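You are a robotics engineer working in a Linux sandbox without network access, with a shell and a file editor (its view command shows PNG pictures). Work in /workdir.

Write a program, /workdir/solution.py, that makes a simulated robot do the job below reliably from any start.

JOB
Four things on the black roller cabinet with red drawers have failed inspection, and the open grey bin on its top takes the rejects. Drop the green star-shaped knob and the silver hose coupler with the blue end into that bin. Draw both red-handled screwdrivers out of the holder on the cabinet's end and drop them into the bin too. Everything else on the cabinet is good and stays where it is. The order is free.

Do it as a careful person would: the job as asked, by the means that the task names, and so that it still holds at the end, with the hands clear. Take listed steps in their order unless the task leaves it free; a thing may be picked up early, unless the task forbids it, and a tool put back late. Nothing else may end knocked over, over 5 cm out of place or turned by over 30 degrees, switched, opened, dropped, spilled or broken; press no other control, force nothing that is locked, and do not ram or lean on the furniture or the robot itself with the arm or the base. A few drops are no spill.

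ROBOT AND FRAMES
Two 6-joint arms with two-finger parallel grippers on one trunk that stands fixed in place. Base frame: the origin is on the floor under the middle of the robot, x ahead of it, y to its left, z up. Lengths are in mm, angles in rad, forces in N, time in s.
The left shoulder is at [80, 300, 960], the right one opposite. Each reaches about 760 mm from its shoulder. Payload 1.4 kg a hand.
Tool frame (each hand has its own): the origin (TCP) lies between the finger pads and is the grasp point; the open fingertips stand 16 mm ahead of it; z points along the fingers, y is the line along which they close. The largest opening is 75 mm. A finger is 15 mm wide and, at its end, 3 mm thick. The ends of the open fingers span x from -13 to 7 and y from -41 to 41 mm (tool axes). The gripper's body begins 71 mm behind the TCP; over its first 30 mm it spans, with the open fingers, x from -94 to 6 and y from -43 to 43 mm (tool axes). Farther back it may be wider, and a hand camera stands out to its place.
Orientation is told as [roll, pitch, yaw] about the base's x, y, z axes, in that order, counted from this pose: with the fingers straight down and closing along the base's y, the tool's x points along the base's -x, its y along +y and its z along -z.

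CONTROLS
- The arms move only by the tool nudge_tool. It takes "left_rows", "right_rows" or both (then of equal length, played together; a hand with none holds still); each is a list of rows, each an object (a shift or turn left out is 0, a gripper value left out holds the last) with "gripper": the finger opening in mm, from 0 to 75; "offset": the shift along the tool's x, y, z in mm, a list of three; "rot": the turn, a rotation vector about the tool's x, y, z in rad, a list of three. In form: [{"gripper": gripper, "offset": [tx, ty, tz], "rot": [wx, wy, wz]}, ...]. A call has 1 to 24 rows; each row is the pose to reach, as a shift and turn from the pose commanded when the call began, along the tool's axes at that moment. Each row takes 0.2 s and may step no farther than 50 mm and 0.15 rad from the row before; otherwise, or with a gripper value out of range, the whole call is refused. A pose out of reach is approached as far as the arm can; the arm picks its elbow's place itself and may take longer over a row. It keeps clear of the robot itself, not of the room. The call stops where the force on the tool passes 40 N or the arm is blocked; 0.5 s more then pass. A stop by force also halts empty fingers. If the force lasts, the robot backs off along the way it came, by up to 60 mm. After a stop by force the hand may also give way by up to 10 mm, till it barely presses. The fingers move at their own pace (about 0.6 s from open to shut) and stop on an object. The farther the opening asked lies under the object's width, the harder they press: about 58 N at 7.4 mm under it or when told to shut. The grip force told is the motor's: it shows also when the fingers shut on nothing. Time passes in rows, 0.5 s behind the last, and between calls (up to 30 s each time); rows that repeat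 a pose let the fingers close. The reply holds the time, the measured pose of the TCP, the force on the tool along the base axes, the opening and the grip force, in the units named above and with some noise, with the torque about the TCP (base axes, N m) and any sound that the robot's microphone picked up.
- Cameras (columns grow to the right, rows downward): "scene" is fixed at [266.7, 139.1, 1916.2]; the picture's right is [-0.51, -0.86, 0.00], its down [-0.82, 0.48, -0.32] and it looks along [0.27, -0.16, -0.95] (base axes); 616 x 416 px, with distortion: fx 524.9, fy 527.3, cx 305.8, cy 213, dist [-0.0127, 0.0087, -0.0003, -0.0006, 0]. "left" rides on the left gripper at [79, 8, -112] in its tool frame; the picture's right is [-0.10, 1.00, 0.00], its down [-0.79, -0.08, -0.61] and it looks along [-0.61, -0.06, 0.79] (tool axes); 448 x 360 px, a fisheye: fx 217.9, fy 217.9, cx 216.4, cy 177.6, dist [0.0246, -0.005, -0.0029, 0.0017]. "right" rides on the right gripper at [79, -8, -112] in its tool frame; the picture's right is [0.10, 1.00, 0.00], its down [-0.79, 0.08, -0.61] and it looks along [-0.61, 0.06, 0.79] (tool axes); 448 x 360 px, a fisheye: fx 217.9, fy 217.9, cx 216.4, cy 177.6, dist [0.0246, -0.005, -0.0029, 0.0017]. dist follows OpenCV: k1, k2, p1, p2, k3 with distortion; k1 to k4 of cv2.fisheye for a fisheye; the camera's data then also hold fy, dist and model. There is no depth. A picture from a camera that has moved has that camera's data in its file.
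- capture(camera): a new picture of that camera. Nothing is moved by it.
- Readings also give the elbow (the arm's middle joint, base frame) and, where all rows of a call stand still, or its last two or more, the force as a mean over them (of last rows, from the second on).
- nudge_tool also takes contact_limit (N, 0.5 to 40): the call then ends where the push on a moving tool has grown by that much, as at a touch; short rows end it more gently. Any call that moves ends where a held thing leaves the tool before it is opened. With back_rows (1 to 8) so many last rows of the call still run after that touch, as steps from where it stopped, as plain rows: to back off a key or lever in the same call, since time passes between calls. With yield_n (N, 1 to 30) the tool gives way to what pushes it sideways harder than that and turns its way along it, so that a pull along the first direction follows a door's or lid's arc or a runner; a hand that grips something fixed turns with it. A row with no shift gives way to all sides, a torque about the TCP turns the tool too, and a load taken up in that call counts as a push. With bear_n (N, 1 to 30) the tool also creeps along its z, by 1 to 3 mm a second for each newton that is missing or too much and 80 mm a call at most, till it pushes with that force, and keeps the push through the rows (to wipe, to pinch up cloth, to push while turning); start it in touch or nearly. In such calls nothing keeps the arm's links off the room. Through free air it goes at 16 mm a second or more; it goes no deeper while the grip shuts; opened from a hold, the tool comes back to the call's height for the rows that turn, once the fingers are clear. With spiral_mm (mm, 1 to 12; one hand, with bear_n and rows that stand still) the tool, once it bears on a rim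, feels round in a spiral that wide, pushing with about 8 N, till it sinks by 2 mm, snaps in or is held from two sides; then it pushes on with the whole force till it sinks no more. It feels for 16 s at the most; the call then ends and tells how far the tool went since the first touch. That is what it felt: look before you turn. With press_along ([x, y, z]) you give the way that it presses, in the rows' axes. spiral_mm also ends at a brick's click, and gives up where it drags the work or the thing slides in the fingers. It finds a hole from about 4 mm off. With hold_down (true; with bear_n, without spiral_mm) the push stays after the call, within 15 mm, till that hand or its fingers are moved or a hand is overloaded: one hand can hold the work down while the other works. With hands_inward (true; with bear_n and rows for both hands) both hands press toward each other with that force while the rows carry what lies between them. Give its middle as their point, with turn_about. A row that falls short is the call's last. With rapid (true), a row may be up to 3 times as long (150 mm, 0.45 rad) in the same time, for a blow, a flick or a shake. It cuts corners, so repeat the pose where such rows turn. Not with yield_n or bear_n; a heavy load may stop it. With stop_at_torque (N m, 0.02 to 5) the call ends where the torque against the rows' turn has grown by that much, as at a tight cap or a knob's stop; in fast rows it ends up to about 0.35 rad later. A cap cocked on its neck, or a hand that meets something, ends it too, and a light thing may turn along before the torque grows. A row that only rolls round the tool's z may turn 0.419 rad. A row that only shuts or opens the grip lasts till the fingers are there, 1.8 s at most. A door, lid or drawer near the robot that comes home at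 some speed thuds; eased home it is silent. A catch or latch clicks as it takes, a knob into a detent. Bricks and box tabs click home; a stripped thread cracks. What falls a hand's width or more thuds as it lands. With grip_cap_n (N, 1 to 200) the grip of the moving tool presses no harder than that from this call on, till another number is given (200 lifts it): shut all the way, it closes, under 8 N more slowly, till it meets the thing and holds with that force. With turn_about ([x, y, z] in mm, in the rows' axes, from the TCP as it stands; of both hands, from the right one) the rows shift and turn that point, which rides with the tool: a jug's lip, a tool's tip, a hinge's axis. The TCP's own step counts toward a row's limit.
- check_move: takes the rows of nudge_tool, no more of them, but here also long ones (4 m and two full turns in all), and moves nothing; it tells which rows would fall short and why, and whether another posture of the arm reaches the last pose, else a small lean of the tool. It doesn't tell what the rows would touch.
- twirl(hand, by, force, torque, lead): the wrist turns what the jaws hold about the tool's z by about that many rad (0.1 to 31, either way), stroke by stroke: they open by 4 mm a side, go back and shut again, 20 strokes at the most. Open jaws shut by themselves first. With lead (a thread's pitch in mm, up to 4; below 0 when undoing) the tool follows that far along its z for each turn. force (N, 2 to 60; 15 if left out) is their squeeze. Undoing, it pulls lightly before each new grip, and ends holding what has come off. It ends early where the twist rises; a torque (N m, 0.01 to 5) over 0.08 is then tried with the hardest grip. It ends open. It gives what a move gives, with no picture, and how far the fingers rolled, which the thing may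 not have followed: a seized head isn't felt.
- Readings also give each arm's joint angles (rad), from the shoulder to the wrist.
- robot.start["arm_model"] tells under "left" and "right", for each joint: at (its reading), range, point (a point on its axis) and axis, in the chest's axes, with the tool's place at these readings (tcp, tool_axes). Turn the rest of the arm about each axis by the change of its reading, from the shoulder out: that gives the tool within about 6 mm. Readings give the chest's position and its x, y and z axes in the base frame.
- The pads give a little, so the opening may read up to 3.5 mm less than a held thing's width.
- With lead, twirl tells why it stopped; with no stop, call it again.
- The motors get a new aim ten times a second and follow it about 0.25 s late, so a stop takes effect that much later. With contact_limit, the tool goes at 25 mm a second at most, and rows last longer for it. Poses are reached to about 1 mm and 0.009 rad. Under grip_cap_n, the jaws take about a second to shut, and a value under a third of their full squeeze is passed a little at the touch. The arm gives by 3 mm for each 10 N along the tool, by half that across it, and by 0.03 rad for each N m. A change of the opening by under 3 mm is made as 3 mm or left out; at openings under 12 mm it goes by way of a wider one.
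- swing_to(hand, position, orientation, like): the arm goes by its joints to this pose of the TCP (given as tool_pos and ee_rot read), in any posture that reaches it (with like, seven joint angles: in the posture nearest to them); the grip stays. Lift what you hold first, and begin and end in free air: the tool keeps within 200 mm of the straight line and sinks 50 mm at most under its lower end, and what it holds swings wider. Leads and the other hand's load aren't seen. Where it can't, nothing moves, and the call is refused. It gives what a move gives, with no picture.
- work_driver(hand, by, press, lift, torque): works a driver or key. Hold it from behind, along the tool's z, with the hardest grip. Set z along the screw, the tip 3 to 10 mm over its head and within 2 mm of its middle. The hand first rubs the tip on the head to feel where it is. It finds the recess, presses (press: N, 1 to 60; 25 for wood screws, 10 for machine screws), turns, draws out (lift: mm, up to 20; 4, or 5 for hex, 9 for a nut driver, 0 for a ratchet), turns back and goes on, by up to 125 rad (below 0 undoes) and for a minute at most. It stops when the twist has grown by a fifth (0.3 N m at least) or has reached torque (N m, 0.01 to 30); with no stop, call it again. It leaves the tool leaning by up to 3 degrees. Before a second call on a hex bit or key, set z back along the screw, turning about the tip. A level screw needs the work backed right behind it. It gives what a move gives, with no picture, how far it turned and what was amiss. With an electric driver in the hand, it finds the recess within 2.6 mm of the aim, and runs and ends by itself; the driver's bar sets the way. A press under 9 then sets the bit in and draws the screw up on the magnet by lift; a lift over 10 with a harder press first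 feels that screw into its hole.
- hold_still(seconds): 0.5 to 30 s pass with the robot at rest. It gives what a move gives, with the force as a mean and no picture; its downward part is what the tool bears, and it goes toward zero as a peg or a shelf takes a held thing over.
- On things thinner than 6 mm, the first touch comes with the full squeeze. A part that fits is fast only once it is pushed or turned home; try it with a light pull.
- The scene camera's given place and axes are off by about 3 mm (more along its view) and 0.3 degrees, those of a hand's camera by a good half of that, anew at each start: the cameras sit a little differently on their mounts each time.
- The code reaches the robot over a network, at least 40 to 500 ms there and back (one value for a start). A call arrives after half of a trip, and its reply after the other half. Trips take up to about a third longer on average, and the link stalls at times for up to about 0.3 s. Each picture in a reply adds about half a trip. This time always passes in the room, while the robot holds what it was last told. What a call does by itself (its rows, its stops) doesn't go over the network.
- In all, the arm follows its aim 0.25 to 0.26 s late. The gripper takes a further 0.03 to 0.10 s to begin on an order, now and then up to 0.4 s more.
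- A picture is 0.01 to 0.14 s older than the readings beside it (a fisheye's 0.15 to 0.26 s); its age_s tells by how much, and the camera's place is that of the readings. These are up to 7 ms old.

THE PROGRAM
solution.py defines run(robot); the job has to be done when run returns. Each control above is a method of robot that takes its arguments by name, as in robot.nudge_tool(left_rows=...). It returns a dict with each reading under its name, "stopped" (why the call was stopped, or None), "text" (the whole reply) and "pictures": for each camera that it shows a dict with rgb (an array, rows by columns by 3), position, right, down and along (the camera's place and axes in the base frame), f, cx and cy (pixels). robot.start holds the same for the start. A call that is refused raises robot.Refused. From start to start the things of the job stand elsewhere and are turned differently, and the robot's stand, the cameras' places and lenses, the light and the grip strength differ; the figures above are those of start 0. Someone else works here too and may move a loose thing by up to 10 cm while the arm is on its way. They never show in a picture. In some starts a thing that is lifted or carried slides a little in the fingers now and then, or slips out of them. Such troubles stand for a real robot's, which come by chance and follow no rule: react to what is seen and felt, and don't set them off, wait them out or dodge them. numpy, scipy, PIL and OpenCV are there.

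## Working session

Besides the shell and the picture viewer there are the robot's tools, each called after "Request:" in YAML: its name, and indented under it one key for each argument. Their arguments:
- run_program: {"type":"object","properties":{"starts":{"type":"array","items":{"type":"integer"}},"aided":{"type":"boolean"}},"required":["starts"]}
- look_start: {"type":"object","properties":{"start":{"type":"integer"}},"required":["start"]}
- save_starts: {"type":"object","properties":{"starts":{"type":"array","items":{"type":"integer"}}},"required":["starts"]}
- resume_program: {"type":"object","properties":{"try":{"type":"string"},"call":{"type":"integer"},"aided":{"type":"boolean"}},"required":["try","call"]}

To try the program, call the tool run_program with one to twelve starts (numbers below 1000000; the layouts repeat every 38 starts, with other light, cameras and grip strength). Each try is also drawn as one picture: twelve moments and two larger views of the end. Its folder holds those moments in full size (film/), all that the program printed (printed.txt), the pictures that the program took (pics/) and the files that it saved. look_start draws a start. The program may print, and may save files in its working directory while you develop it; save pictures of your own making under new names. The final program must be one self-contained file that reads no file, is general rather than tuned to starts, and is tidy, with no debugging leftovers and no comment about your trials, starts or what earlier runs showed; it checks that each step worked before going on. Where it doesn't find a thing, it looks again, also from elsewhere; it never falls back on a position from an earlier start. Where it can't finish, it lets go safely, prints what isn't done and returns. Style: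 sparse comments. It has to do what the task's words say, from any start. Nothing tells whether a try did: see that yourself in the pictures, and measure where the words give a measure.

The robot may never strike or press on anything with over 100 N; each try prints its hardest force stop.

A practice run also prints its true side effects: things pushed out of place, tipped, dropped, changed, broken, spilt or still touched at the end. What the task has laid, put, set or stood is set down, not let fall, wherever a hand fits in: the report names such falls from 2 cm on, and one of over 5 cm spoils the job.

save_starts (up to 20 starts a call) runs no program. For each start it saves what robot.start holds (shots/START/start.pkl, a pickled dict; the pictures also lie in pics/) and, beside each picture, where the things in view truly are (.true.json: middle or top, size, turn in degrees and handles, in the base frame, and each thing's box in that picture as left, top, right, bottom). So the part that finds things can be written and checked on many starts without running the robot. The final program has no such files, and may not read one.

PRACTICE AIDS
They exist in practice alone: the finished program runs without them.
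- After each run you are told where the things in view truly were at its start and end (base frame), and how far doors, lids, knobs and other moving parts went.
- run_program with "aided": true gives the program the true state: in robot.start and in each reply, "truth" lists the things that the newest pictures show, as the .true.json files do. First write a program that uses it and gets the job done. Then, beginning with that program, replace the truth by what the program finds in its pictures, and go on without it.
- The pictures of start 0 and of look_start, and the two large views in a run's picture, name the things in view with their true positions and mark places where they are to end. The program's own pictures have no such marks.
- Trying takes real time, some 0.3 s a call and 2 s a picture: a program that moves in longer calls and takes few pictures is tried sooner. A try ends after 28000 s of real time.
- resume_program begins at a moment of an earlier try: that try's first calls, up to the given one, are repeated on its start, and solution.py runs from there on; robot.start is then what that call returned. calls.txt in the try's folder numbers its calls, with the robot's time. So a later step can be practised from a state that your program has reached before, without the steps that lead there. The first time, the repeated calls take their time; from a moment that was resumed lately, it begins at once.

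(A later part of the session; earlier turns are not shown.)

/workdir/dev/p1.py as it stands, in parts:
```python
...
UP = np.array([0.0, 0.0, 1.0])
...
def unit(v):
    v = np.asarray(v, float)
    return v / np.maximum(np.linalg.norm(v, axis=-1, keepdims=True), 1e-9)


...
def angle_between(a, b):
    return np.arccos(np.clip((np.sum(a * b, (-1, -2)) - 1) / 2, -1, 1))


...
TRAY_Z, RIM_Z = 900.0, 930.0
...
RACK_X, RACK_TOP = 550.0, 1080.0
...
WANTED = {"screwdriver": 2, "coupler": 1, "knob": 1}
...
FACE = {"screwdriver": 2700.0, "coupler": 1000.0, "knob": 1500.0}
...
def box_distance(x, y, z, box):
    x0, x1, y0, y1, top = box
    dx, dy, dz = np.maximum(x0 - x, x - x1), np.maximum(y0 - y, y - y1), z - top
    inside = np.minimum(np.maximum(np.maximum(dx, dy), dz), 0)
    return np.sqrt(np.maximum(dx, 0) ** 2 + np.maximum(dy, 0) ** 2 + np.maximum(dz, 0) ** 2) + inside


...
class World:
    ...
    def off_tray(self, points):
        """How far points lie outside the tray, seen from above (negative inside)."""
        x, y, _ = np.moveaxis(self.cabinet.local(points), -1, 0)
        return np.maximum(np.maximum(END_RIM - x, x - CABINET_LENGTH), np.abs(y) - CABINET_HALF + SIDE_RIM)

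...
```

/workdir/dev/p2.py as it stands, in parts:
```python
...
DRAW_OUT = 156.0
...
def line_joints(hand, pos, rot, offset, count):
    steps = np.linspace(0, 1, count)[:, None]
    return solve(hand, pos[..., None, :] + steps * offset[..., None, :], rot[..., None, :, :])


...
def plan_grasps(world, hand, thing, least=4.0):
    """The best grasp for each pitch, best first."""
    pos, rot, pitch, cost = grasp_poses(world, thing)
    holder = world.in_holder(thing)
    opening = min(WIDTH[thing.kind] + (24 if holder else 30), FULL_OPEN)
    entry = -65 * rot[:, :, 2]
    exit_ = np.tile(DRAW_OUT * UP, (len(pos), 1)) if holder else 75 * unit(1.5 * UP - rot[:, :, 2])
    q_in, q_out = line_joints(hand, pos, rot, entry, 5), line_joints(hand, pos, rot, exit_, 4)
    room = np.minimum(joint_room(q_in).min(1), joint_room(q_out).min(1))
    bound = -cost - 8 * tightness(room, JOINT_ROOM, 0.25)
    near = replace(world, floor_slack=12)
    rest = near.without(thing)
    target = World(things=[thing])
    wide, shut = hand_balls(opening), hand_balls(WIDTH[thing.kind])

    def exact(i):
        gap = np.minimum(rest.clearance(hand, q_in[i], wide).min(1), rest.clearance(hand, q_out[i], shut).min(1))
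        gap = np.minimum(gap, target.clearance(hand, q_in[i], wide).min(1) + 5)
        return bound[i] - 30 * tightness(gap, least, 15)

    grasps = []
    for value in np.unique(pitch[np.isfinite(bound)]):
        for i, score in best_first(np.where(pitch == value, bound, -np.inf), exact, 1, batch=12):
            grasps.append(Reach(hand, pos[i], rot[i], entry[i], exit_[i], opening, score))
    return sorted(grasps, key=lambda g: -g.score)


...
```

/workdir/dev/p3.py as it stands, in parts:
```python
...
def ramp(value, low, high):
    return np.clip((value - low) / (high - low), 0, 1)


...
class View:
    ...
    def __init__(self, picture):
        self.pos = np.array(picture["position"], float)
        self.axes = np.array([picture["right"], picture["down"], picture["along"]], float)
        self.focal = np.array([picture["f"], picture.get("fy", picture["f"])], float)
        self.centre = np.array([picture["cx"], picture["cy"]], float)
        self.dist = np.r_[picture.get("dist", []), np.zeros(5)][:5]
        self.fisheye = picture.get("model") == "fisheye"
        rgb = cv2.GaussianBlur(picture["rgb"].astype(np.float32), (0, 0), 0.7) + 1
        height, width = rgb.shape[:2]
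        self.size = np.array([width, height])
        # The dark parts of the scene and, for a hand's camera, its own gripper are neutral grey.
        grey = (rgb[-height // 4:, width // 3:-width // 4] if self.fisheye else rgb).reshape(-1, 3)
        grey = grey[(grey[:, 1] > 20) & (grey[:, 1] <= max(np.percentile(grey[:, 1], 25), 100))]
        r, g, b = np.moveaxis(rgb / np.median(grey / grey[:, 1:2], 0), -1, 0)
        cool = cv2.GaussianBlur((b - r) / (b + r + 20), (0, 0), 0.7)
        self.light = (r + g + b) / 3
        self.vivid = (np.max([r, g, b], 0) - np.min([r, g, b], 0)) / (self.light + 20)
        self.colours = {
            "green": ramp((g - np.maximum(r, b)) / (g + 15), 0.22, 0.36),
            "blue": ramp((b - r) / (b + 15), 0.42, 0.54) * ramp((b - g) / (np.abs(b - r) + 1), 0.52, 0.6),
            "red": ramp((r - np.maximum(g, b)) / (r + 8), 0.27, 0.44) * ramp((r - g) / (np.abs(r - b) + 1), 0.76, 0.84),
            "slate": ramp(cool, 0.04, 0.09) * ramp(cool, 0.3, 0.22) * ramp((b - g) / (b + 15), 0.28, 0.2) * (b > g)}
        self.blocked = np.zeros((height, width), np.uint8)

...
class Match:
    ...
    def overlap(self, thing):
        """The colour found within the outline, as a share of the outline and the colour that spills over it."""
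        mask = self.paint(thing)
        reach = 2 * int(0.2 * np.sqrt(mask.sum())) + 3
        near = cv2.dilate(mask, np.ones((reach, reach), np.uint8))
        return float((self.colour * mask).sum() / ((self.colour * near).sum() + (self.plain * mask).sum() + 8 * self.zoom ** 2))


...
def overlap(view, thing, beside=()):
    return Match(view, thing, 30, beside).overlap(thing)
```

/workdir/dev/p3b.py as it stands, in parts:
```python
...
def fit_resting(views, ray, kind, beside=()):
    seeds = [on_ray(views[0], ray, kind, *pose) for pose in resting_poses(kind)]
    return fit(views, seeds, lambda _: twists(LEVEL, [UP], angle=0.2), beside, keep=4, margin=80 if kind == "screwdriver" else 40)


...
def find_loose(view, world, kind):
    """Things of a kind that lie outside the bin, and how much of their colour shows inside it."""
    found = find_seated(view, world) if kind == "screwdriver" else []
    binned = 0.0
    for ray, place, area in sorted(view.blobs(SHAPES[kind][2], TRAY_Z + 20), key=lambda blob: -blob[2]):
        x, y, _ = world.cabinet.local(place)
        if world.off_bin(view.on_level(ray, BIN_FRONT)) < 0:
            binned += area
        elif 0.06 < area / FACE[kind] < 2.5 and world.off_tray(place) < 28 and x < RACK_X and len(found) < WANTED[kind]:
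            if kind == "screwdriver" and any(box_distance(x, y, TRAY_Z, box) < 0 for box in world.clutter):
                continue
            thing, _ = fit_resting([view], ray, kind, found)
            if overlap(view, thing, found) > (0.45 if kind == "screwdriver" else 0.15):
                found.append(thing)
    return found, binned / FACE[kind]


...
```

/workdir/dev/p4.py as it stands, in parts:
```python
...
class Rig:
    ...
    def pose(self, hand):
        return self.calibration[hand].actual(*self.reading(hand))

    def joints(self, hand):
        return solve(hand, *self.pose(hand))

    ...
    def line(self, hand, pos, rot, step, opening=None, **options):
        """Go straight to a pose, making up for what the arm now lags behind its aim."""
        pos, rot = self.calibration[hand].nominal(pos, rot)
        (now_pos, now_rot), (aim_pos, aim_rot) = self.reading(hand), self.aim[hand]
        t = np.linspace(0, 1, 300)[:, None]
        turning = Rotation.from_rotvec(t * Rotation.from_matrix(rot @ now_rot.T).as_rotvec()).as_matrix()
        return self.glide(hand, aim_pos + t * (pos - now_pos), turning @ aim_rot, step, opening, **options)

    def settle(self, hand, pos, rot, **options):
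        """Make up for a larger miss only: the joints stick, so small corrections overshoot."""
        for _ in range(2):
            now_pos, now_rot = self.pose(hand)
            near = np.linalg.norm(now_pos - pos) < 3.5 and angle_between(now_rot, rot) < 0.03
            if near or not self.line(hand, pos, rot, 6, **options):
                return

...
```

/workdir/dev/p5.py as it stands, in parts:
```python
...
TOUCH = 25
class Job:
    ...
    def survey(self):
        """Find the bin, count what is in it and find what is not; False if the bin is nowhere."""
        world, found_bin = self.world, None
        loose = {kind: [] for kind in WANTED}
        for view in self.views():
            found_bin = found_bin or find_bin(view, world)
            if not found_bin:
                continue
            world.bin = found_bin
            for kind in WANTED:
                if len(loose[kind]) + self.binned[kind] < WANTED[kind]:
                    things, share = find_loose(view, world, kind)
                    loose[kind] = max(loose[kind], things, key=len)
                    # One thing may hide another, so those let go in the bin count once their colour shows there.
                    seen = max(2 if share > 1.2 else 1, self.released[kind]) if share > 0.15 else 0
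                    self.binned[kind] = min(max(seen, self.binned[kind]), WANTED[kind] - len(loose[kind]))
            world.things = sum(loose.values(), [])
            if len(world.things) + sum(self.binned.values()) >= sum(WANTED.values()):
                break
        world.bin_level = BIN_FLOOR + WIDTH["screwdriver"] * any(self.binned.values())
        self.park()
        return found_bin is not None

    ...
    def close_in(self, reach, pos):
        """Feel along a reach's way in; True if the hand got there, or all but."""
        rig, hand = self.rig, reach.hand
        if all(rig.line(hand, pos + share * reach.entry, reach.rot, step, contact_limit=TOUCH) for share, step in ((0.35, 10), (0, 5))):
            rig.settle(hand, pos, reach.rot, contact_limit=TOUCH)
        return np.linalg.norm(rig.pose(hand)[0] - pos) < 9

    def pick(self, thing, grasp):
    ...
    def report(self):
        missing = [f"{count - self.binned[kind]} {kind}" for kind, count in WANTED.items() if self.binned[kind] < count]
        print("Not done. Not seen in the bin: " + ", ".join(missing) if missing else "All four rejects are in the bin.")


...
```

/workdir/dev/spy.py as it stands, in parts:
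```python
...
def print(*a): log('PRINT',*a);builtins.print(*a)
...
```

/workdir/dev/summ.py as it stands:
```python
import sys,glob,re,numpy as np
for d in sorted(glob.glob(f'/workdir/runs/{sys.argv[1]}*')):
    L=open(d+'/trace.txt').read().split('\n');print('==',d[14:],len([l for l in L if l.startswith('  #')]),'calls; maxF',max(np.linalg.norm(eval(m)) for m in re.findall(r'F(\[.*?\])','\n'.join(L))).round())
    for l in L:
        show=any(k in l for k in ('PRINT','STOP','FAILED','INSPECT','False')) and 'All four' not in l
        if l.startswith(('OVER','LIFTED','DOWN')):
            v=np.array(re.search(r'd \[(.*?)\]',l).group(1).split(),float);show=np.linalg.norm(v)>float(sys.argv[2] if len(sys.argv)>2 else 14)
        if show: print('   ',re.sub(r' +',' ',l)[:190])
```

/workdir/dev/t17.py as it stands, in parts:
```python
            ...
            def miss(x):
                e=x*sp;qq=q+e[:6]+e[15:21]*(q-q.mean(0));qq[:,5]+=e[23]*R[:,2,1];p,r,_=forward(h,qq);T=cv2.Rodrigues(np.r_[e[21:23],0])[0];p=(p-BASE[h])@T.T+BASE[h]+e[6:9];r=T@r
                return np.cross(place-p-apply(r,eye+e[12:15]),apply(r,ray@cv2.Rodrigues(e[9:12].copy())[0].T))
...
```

```bash
cd /workdir/dev && python3 - <<'E'
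def sub(f,old,new):
    s=open(f).read();assert s.count(old)==1,(f,old);open(f,'w').write(s.replace(old,new))
sub('p3.py','''        self.light = (r + g + b) / 3
''','''        bluish, deep = ramp((b - r) / (b + 15), 0.42, 0.54), ramp((b - g) / (np.abs(b - r) + 1), 0.52, 0.6)
        # The folds of a sky-blue cloth are as deep a blue as the coupler's end.
        cloth = cv2.erode(((bluish > 0.5) & (deep == 0)).astype(np.uint8), np.ones((3, 3), np.uint8))
        self.light = (r + g + b) / 3
''')
sub('p3.py','''ramp((b - r) / (b + 15), 0.42, 0.54) * ramp((b - g) / (np.abs(b - r) + 1), 0.52, 0.6),''','''bluish * deep * (1 - cv2.dilate(cloth, np.ones((11, 11), np.uint8))),''')
sub('p3b.py','''        elif 0.06 < area / FACE[kind] < 2.5 and world.off_tray(place) < 28 and x < RACK_X and len(found) < WANTED[kind]:
            if kind == "screwdriver" and any(box_distance(x, y, TRAY_Z, box) < 0 for box in world.clutter):
                continue
            thing, _ = fit_resting([view], ray, kind, found)
            if overlap(view, thing, found) > (0.45 if kind == "screwdriver" else 0.15):
                found.append(thing)
    return found, binned / FACE[kind]
''','''        elif (0.06 < area / FACE[kind] < 2.5 and world.off_tray(place) < 28 and x < RACK_X
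              and len(found) + count(binned) < WANTED[kind]):
            thing, _ = fit_resting([view], ray, kind, found)
            cluttered = any(box_distance(x, y, TRAY_Z, box) < 0 for box in world.clutter)
            if overlap(view, thing, found) > (0.6 if cluttered else 0.45 if kind == "screwdriver" else 0.15):
                found.append(thing)
    return found, count(binned)
''')
sub('p3b.py','''    """Things of a kind that lie outside the bin, and how much of their colour shows inside it."""
''','''    """Things of a kind that lie outside the bin, and how many at least show inside it."""

    def count(area):
        return min(int(area > 0.15 * FACE[kind]) + int(area > 1.2 * FACE[kind]), WANTED[kind])

''')
sub('p5.py','''                    things, share = find_loose(view, world, kind)
''','''                    things, seen = find_loose(view, world, kind)
''')
sub('p5.py','''                    seen = max(2 if share > 1.2 else 1, self.released[kind]) if share > 0.15 else 0
''','''                    seen = seen and max(seen, self.released[kind])
''')
sub('p2.py','''    entry = -65 * rot[:, :, 2]
    exit_ = np.tile(DRAW_OUT * UP, (len(pos), 1)) if holder else 75 * unit(1.5 * UP - rot[:, :, 2])
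    q_in, q_out = line_joints(hand, pos, rot, entry, 5), line_joints(hand, pos, rot, exit_, 4)
''','''    if holder:
        entry, exit_ = -65 * rot[:, :, 2], np.tile(DRAW_OUT * UP, (len(pos), 1))
    else:
        upward = UP - rot[:, 2, 1:2] * rot[:, :, 1]
        entry, exit_ = 65 * unit(2 * upward - rot[:, :, 2]), 75 * unit(2 * UP - rot[:, :, 2])
    q_in, q_out = line_joints(hand, pos, rot, entry, 7), line_joints(hand, pos, rot, exit_, 5)
''')
sub('p5.py','''        if all(rig.line(hand, pos + share * reach.entry, reach.rot, step, contact_limit=TOUCH) for share, step in ((0.35, 10), (0, 5))):
            rig.settle(hand, pos, reach.rot, contact_limit=TOUCH)
        return np.linalg.norm(rig.pose(hand)[0] - pos) < 9
''','''        for goal, step in ((pos + 0.35 * reach.entry, 10), (pos, 5)):
            if not rig.line(hand, goal, reach.rot, step, contact_limit=TOUCH) or rig.miss(hand, goal) > 15:
                break
        else:
            rig.settle(hand, pos, reach.rot, contact_limit=TOUCH)
        return rig.miss(hand, pos) < 9
''')
sub('p4.py','''    def joints(self, hand):
''','''    def miss(self, hand, pos):
        return np.linalg.norm(self.pose(hand)[0] - pos)

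    def joints(self, hand):
''')
sub('p4.py','''            now_pos, now_rot = self.pose(hand)
            near = np.linalg.norm(now_pos - pos) < 3.5 and angle_between(now_rot, rot) < 0.03
''','''            near = self.miss(hand, pos) < 3.5 and angle_between(self.pose(hand)[1], rot) < 0.03
''')
sub('p5.py','''        missing = [f"{count - self.binned[kind]} {kind}" for kind, count in WANTED.items() if self.binned[kind] < count]
        print("Not done. Not seen in the bin: " + ", ".join(missing) if missing else "All four rejects are in the bin.")
''','''        for kind, count in WANTED.items():
            outside = any(thing.kind == kind for thing in self.world.things)
            if self.binned[kind] == count:
                print(f"In the bin: {count} {kind}.")
            elif self.released[kind] >= count and not outside:
                print(f"Let go in the bin and not found outside it, but its colour does not show there: {count} {kind}.")
            else:
                print(f"Not done: {count - self.binned[kind]} {kind} not in the bin.")
''')
E
sed -i "s/and 'All four' not in l/and 'In the bin' not in l/" summ.py; cat t_plan.py; ./mk.sh 1; timeout 570 python3 t_plan.py 2>&1 | tail -45
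```

```text
import time,sys
exec(open('p1.py').read()+open('p2.py').read())
from tr import truth,get,start
def true_world(s):
    sd=np.array([x['centre'][:2] for x in get(s,'screwdriver')]);o=sd.mean(0)
    a=0 if abs(sd[0,0]-sd[1,0])<3 else -np.pi/4
    c=turn(2,a)@[18,-111,0]+[*o,0];b=get(s,'order bin')[0];k=get(s,'star knob')[0];cp=get(s,'quick coupler')[0]
    w=World(on_tray('cabinet',c[0],c[1],a),on_tray('bin',*b['centre'][:2],np.radians(b['yaw'])),111.)
    w.clutter=[(355,500,-185,35,975)]
    w.things=[Thing('screwdriver',np.array([*p,985.]),np.eye(3)) for p in sd]+[Thing('knob',np.array(k['centre']),turn(2,np.radians(k['yaw']))),Thing('coupler',np.array(cp['centre']),np.eye(3))]
    return w
def desc(w,t,r):
    sc,g,d=r;held=t.seen_from(g.pos,g.rot);at=held.moved(d.pos,d.rot)
    return f"{g.hand[0]} g{g.score:.0f} d{d.score:.0f} pit{np.degrees(np.arcsin(-g.rot[2,2])):.0f} z{at.pos[2]:.0f}"+(f" sl{np.degrees(np.arcsin(at.axis[2])):.0f} tip{at.at([0,0,-185])[2]:.0f} yz{abs(d.rot[2,1]):.1f}" if t.kind=='screwdriver' else '')
if __name__=='__main__':
  for s in (list(map(int,sys.argv[1:])) or range(38)):
    w=true_world(s);t0=time.time();out=[]
    for kinds in (['screwdriver'],['screwdriver'],['coupler','knob'],['coupler','knob']):
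        R=[(r[0],t) for t in w.things if t.kind in kinds for r in [plan_transfers(w,t)] if r]
        if not R: out.append('NONE');continue
        r,t=max(R,key=lambda x:x[0][0]);out.append(t.kind[0].upper()+' '+desc(w,t,r));w=w.without(t);w.bin_level=BIN_FLOOR+31
    print(s,' | '.join(out),f'{time.time()-t0:.0f}s',flush=True)
1397 ../solution.py
0 S l g-14 d-44 pit24 z1058 sl48 tip921 yz0.5 | S l g-0 d-42 pit36 z1058 sl48 tip921 yz0.4 | C l g-3 d-12 pit60 z988 | K l g-18 d-18 pit65 z990 1s
1 S l g-8 d-35 pit36 z1030 sl36 tip921 yz0.7 | S l g-0 d-31 pit6 z996 sl24 tip921 yz0.7 | C r g-3 d-7 pit66 z977 | K l g-8 d-11 pit70 z974 2s
2 S r g-14 d-36 pit6 z1030 sl36 tip921 yz0.7 | S r g-0 d-36 pit6 z1030 sl36 tip921 yz0.7 | C r g-5 d-10 pit54 z977 | K l g-9 d-19 pit60 z999 2s
3 S l g-8 d-36 pit36 z1030 sl36 tip921 yz0.7 | S l g-0 d-35 pit6 z1030 sl36 tip921 yz0.7 | C l g-2 d-6 pit66 z977 | K l g-6 d-15 pit55 z982 2s
4 S l g-8 d-22 pit18 z978 sl18 tip921 yz0.6 | S r g-0 d-25 pit42 z996 sl24 tip921 yz0.5 | C r g-1 d-8 pit72 z976 | K r g-1 d-11 pit80 z965 2s
5 S l g-8 d-33 pit30 z993 sl18 tip936 yz0.7 | S l g-0 d-33 pit12 z996 sl24 tip921 yz0.8 | C r g-1 d-10 pit72 z976 | K l g-6 d-15 pit75 z975 1s
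6 S l g-8 d-36 pit36 z1030 sl36 tip921 yz0.7 | S l g-1 d-34 pit54 z1030 sl36 tip921 yz0.5 | K l g-3 d-6 pit70 z962 | C r g-9 d-16 pit66 z1000 2s
7 S l g-12 d-36 pit30 z1030 sl36 tip921 yz0.7 | S l g-0 d-31 pit6 z996 sl24 tip921 yz0.7 | C r g-1 d-5 pit78 z975 | K l g-3 d-12 pit60 z973 2s
8 S l g-11 d-42 pit30 z1058 sl48 tip921 yz0.4 | S l g-0 d-37 pit42 z1045 sl42 tip921 yz0.4 | K l g-6 d-18 pit60 z988 | C r g-26 d-17 pit54 z990 2s
9 S l g-17 d-42 pit30 z1058 sl48 tip921 yz0.4 | S l g-0 d-38 pit42 z1045 sl42 tip921 yz0.4 | C r g-19 d-3 pit42 z978 | K l g-17 d-21 pit60 z990 2s
10 S r g-17 d-27 pit18 z978 sl18 tip921 yz0.7 | S r g-0 d-30 pit6 z996 sl24 tip921 yz0.7 | C r g-1 d-8 pit72 z976 | K l g-2 d-9 pit65 z960 2s
11 S l g-12 d-35 pit30 z1028 sl30 tip936 yz0.6 | S l g-0 d-31 pit6 z996 sl24 tip921 yz0.7 | C r g-1 d-5 pit72 z976 | K l g-17 d-10 pit70 z962 2s
12 S l g-11 d-42 pit30 z1058 sl48 tip921 yz0.4 | S l g-0 d-37 pit42 z1045 sl42 tip921 yz0.5 | C r g-2 d-11 pit66 z975 | NONE 1s
13 S r g-9 d-36 pit30 z1030 sl36 tip921 yz0.7 | S l g-0 d-28 pit42 z996 sl24 tip921 yz0.7 | C r g-1 d-8 pit78 z975 | K l g-1 d-15 pit75 z976 2s
14 S l g-8 d-31 pit18 z1014 sl30 tip921 yz0.7 | S l g-0 d-34 pit24 z1030 sl36 tip921 yz0.7 | K r g-0 d-12 pit80 z976 | C l g-33 d-6 pit24 z978 3s
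15 S l g-11 d-41 pit30 z1014 sl30 tip921 yz0.9 | S l g-0 d-36 pit18 z996 sl24 tip921 yz0.9 | C r g-2 d-11 pit66 z974 | K l g-11 d-17 pit60 z973 1s
16 S r g-14 d-27 pit18 z996 sl24 tip921 yz0.7 | S r g-0 d-29 pit12 z996 sl24 tip921 yz0.7 | C r g-3 d-7 pit66 z977 | K l g-9 d-20 pit65 z990 2s
17 S l g-11 d-37 pit30 z1028 sl30 tip936 yz0.7 | S l g-0 d-35 pit42 z1030 sl36 tip921 yz0.7 | C l g-2 d-6 pit66 z977 | K l g-8 d-13 pit60 z971 1s
18 S l g-16 d-26 pit12 z978 sl18 tip921 yz0.7 | S l g-0 d-28 pit30 z996 sl24 tip921 yz0.7 | C r g-2 d-11 pit66 z987 | K l g-2 d-15 pit70 z974 1s
19 S r g-13 d-37 pit6 z1030 sl36 tip921 yz0.7 | S r g-0 d-37 pit6 z1030 sl36 tip921 yz0.7 | C r g-1 d-16 pit72 z999 | K l g-9 d-22 pit65 z1005 2s
20 S r g-13 d-36 pit6 z1030 sl36 tip921 yz0.7 | S l g-0 d-36 pit48 z1045 sl42 tip921 yz0.4 | C r g-1 d-12 pit72 z976 | K l g-2 d-16 pit65 z990 2s
21 S r g-14 d-25 pit12 z978 sl18 tip921 yz0.7 | S r g-0 d-29 pit12 z996 sl24 tip921 yz0.7 | K l g-3 d-18 pit65 z977 | C r g-23 d-5 pit36 z978 2s
22 S r g-7 d-33 pit30 z996 sl24 tip921 yz0.8 | S r g-0 d-28 pit18 z996 sl24 tip921 yz0.7 | C r g-2 d-6 pit66 z977 | K r g-18 d-12 pit55 z972 2s
23 S l g-10 d-26 pit42 z996 sl24 tip921 yz0.6 | S l g-0 d-26 pit48 z996 sl24 tip921 yz0.6 | C l g-7 d-6 pit48 z978 | K l g-5 d-13 pit60 z971 1s
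24 S l g-8 d-33 pit36 z1030 sl36 tip921 yz0.6 | S l g-0 d-28 pit6 z1014 sl30 tip921 yz0.6 | C r g-3 d-5 pit66 z977 | K l g-6 d-12 pit55 z970 2s
25 S l g-10 d-35 pit36 z1030 sl36 tip921 yz0.7 | S l g-0 d-31 pit6 z996 sl24 tip921 yz0.7 | C l g-1 d-5 pit72 z976 | K l g-3 d-8 pit85 z966 2s
26 S r g-17 d-21 pit18 z978 sl18 tip921 yz0.6 | S r g-0 d-30 pit6 z993 sl18 tip936 yz0.6 | K l g-3 d-7 pit65 z960 | C r g-1 d-8 pit72 z976 2s
27 S l g-8 d-39 pit30 z1030 sl36 tip921 yz0.7 | S l g-0 d-39 pit42 z1045 sl42 tip921 yz0.6 | C r g-5 d-6 pit54 z978 | K l g-24 d-16 pit70 z991 2s
28 S r g-7 d-35 pit42 z1030 sl36 tip921 yz0.7 | S l g-0 d-33 pit18 z996 sl24 tip921 yz0.8 | K r g-9 d-13 pit55 z972 | C r g-14 d-12 pit66 z968 3s
29 S l g-11 d-42 pit30 z1058 sl48 tip921 yz0.4 | S l g-0 d-38 pit42 z1045 sl42 tip921 yz0.5 | C r g-3 d-10 pit60 z977 | K l g-3 d-18 pit60 z988 2s
30 S l g-8 d-38 pit30 z996 sl24 tip921 yz0.9 | S l g-0 d-33 pit12 z996 sl24 tip921 yz0.8 | C r g-1 d-8 pit72 z976 | K l g-17 d-13 pit60 z973 1s
31 S l g-8 d-33 pit30 z993 sl18 tip936 yz0.7 | S l g-0 d-32 pit12 z993 sl18 tip936 yz0.7 | C r g-1 d-10 pit72 z976 | K l g-10 d-15 pit75 z975 1s
32 S l g-11 d-31 pit30 z993 sl18 tip936 yz0.7 | S l g-0 d-29 pit36 z996 sl24 tip921 yz0.7 | C r g-4 d-8 pit60 z977 | K l g-11 d-15 pit65 z974 1s
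33 S l g-8 d-34 pit36 z1030 sl36 tip921 yz0.6 | S l g-0 d-34 pit36 z1030 sl36 tip921 yz0.6 | C l g-2 d-5 pit72 z976 | K l g-4 d-9 pit60 z959 2s
34 S r g-17 d-31 pit12 z996 sl24 tip921 yz0.8 | S l g-0 d-33 pit54 z1030 sl36 tip921 yz0.4 | K l g-1 d-11 pit80 z965 | C r g-7 d-9 pit66 z977 2s
35 S r g-9 d-37 pit30 z1030 sl36 tip921 yz0.7 | S l g-0 d-28 pit42 z996 sl24 tip921 yz0.7 | K r g-3 d-11 pit65 z971 | C r g-1 d-14 pit72 z986 2s
36 S r g-14 d-36 pit6 z1030 sl36 tip921 yz0.7 | S l g-0 d-36 pit48 z1045 sl42 tip921 yz0.3 | C r g-3 d-5 pit66 z977 | K r g-14 d-15 pit60 z984 2s
37 S l g-8 d-33 pit36 z1030 sl36 tip921 yz0.6 | S l g-0 d-33 pit36 z1030 sl36 tip921 yz0.6 | C l g-4 d-5 pit60 z977 | K l g-11 d-5 pit75 z963 2s
```

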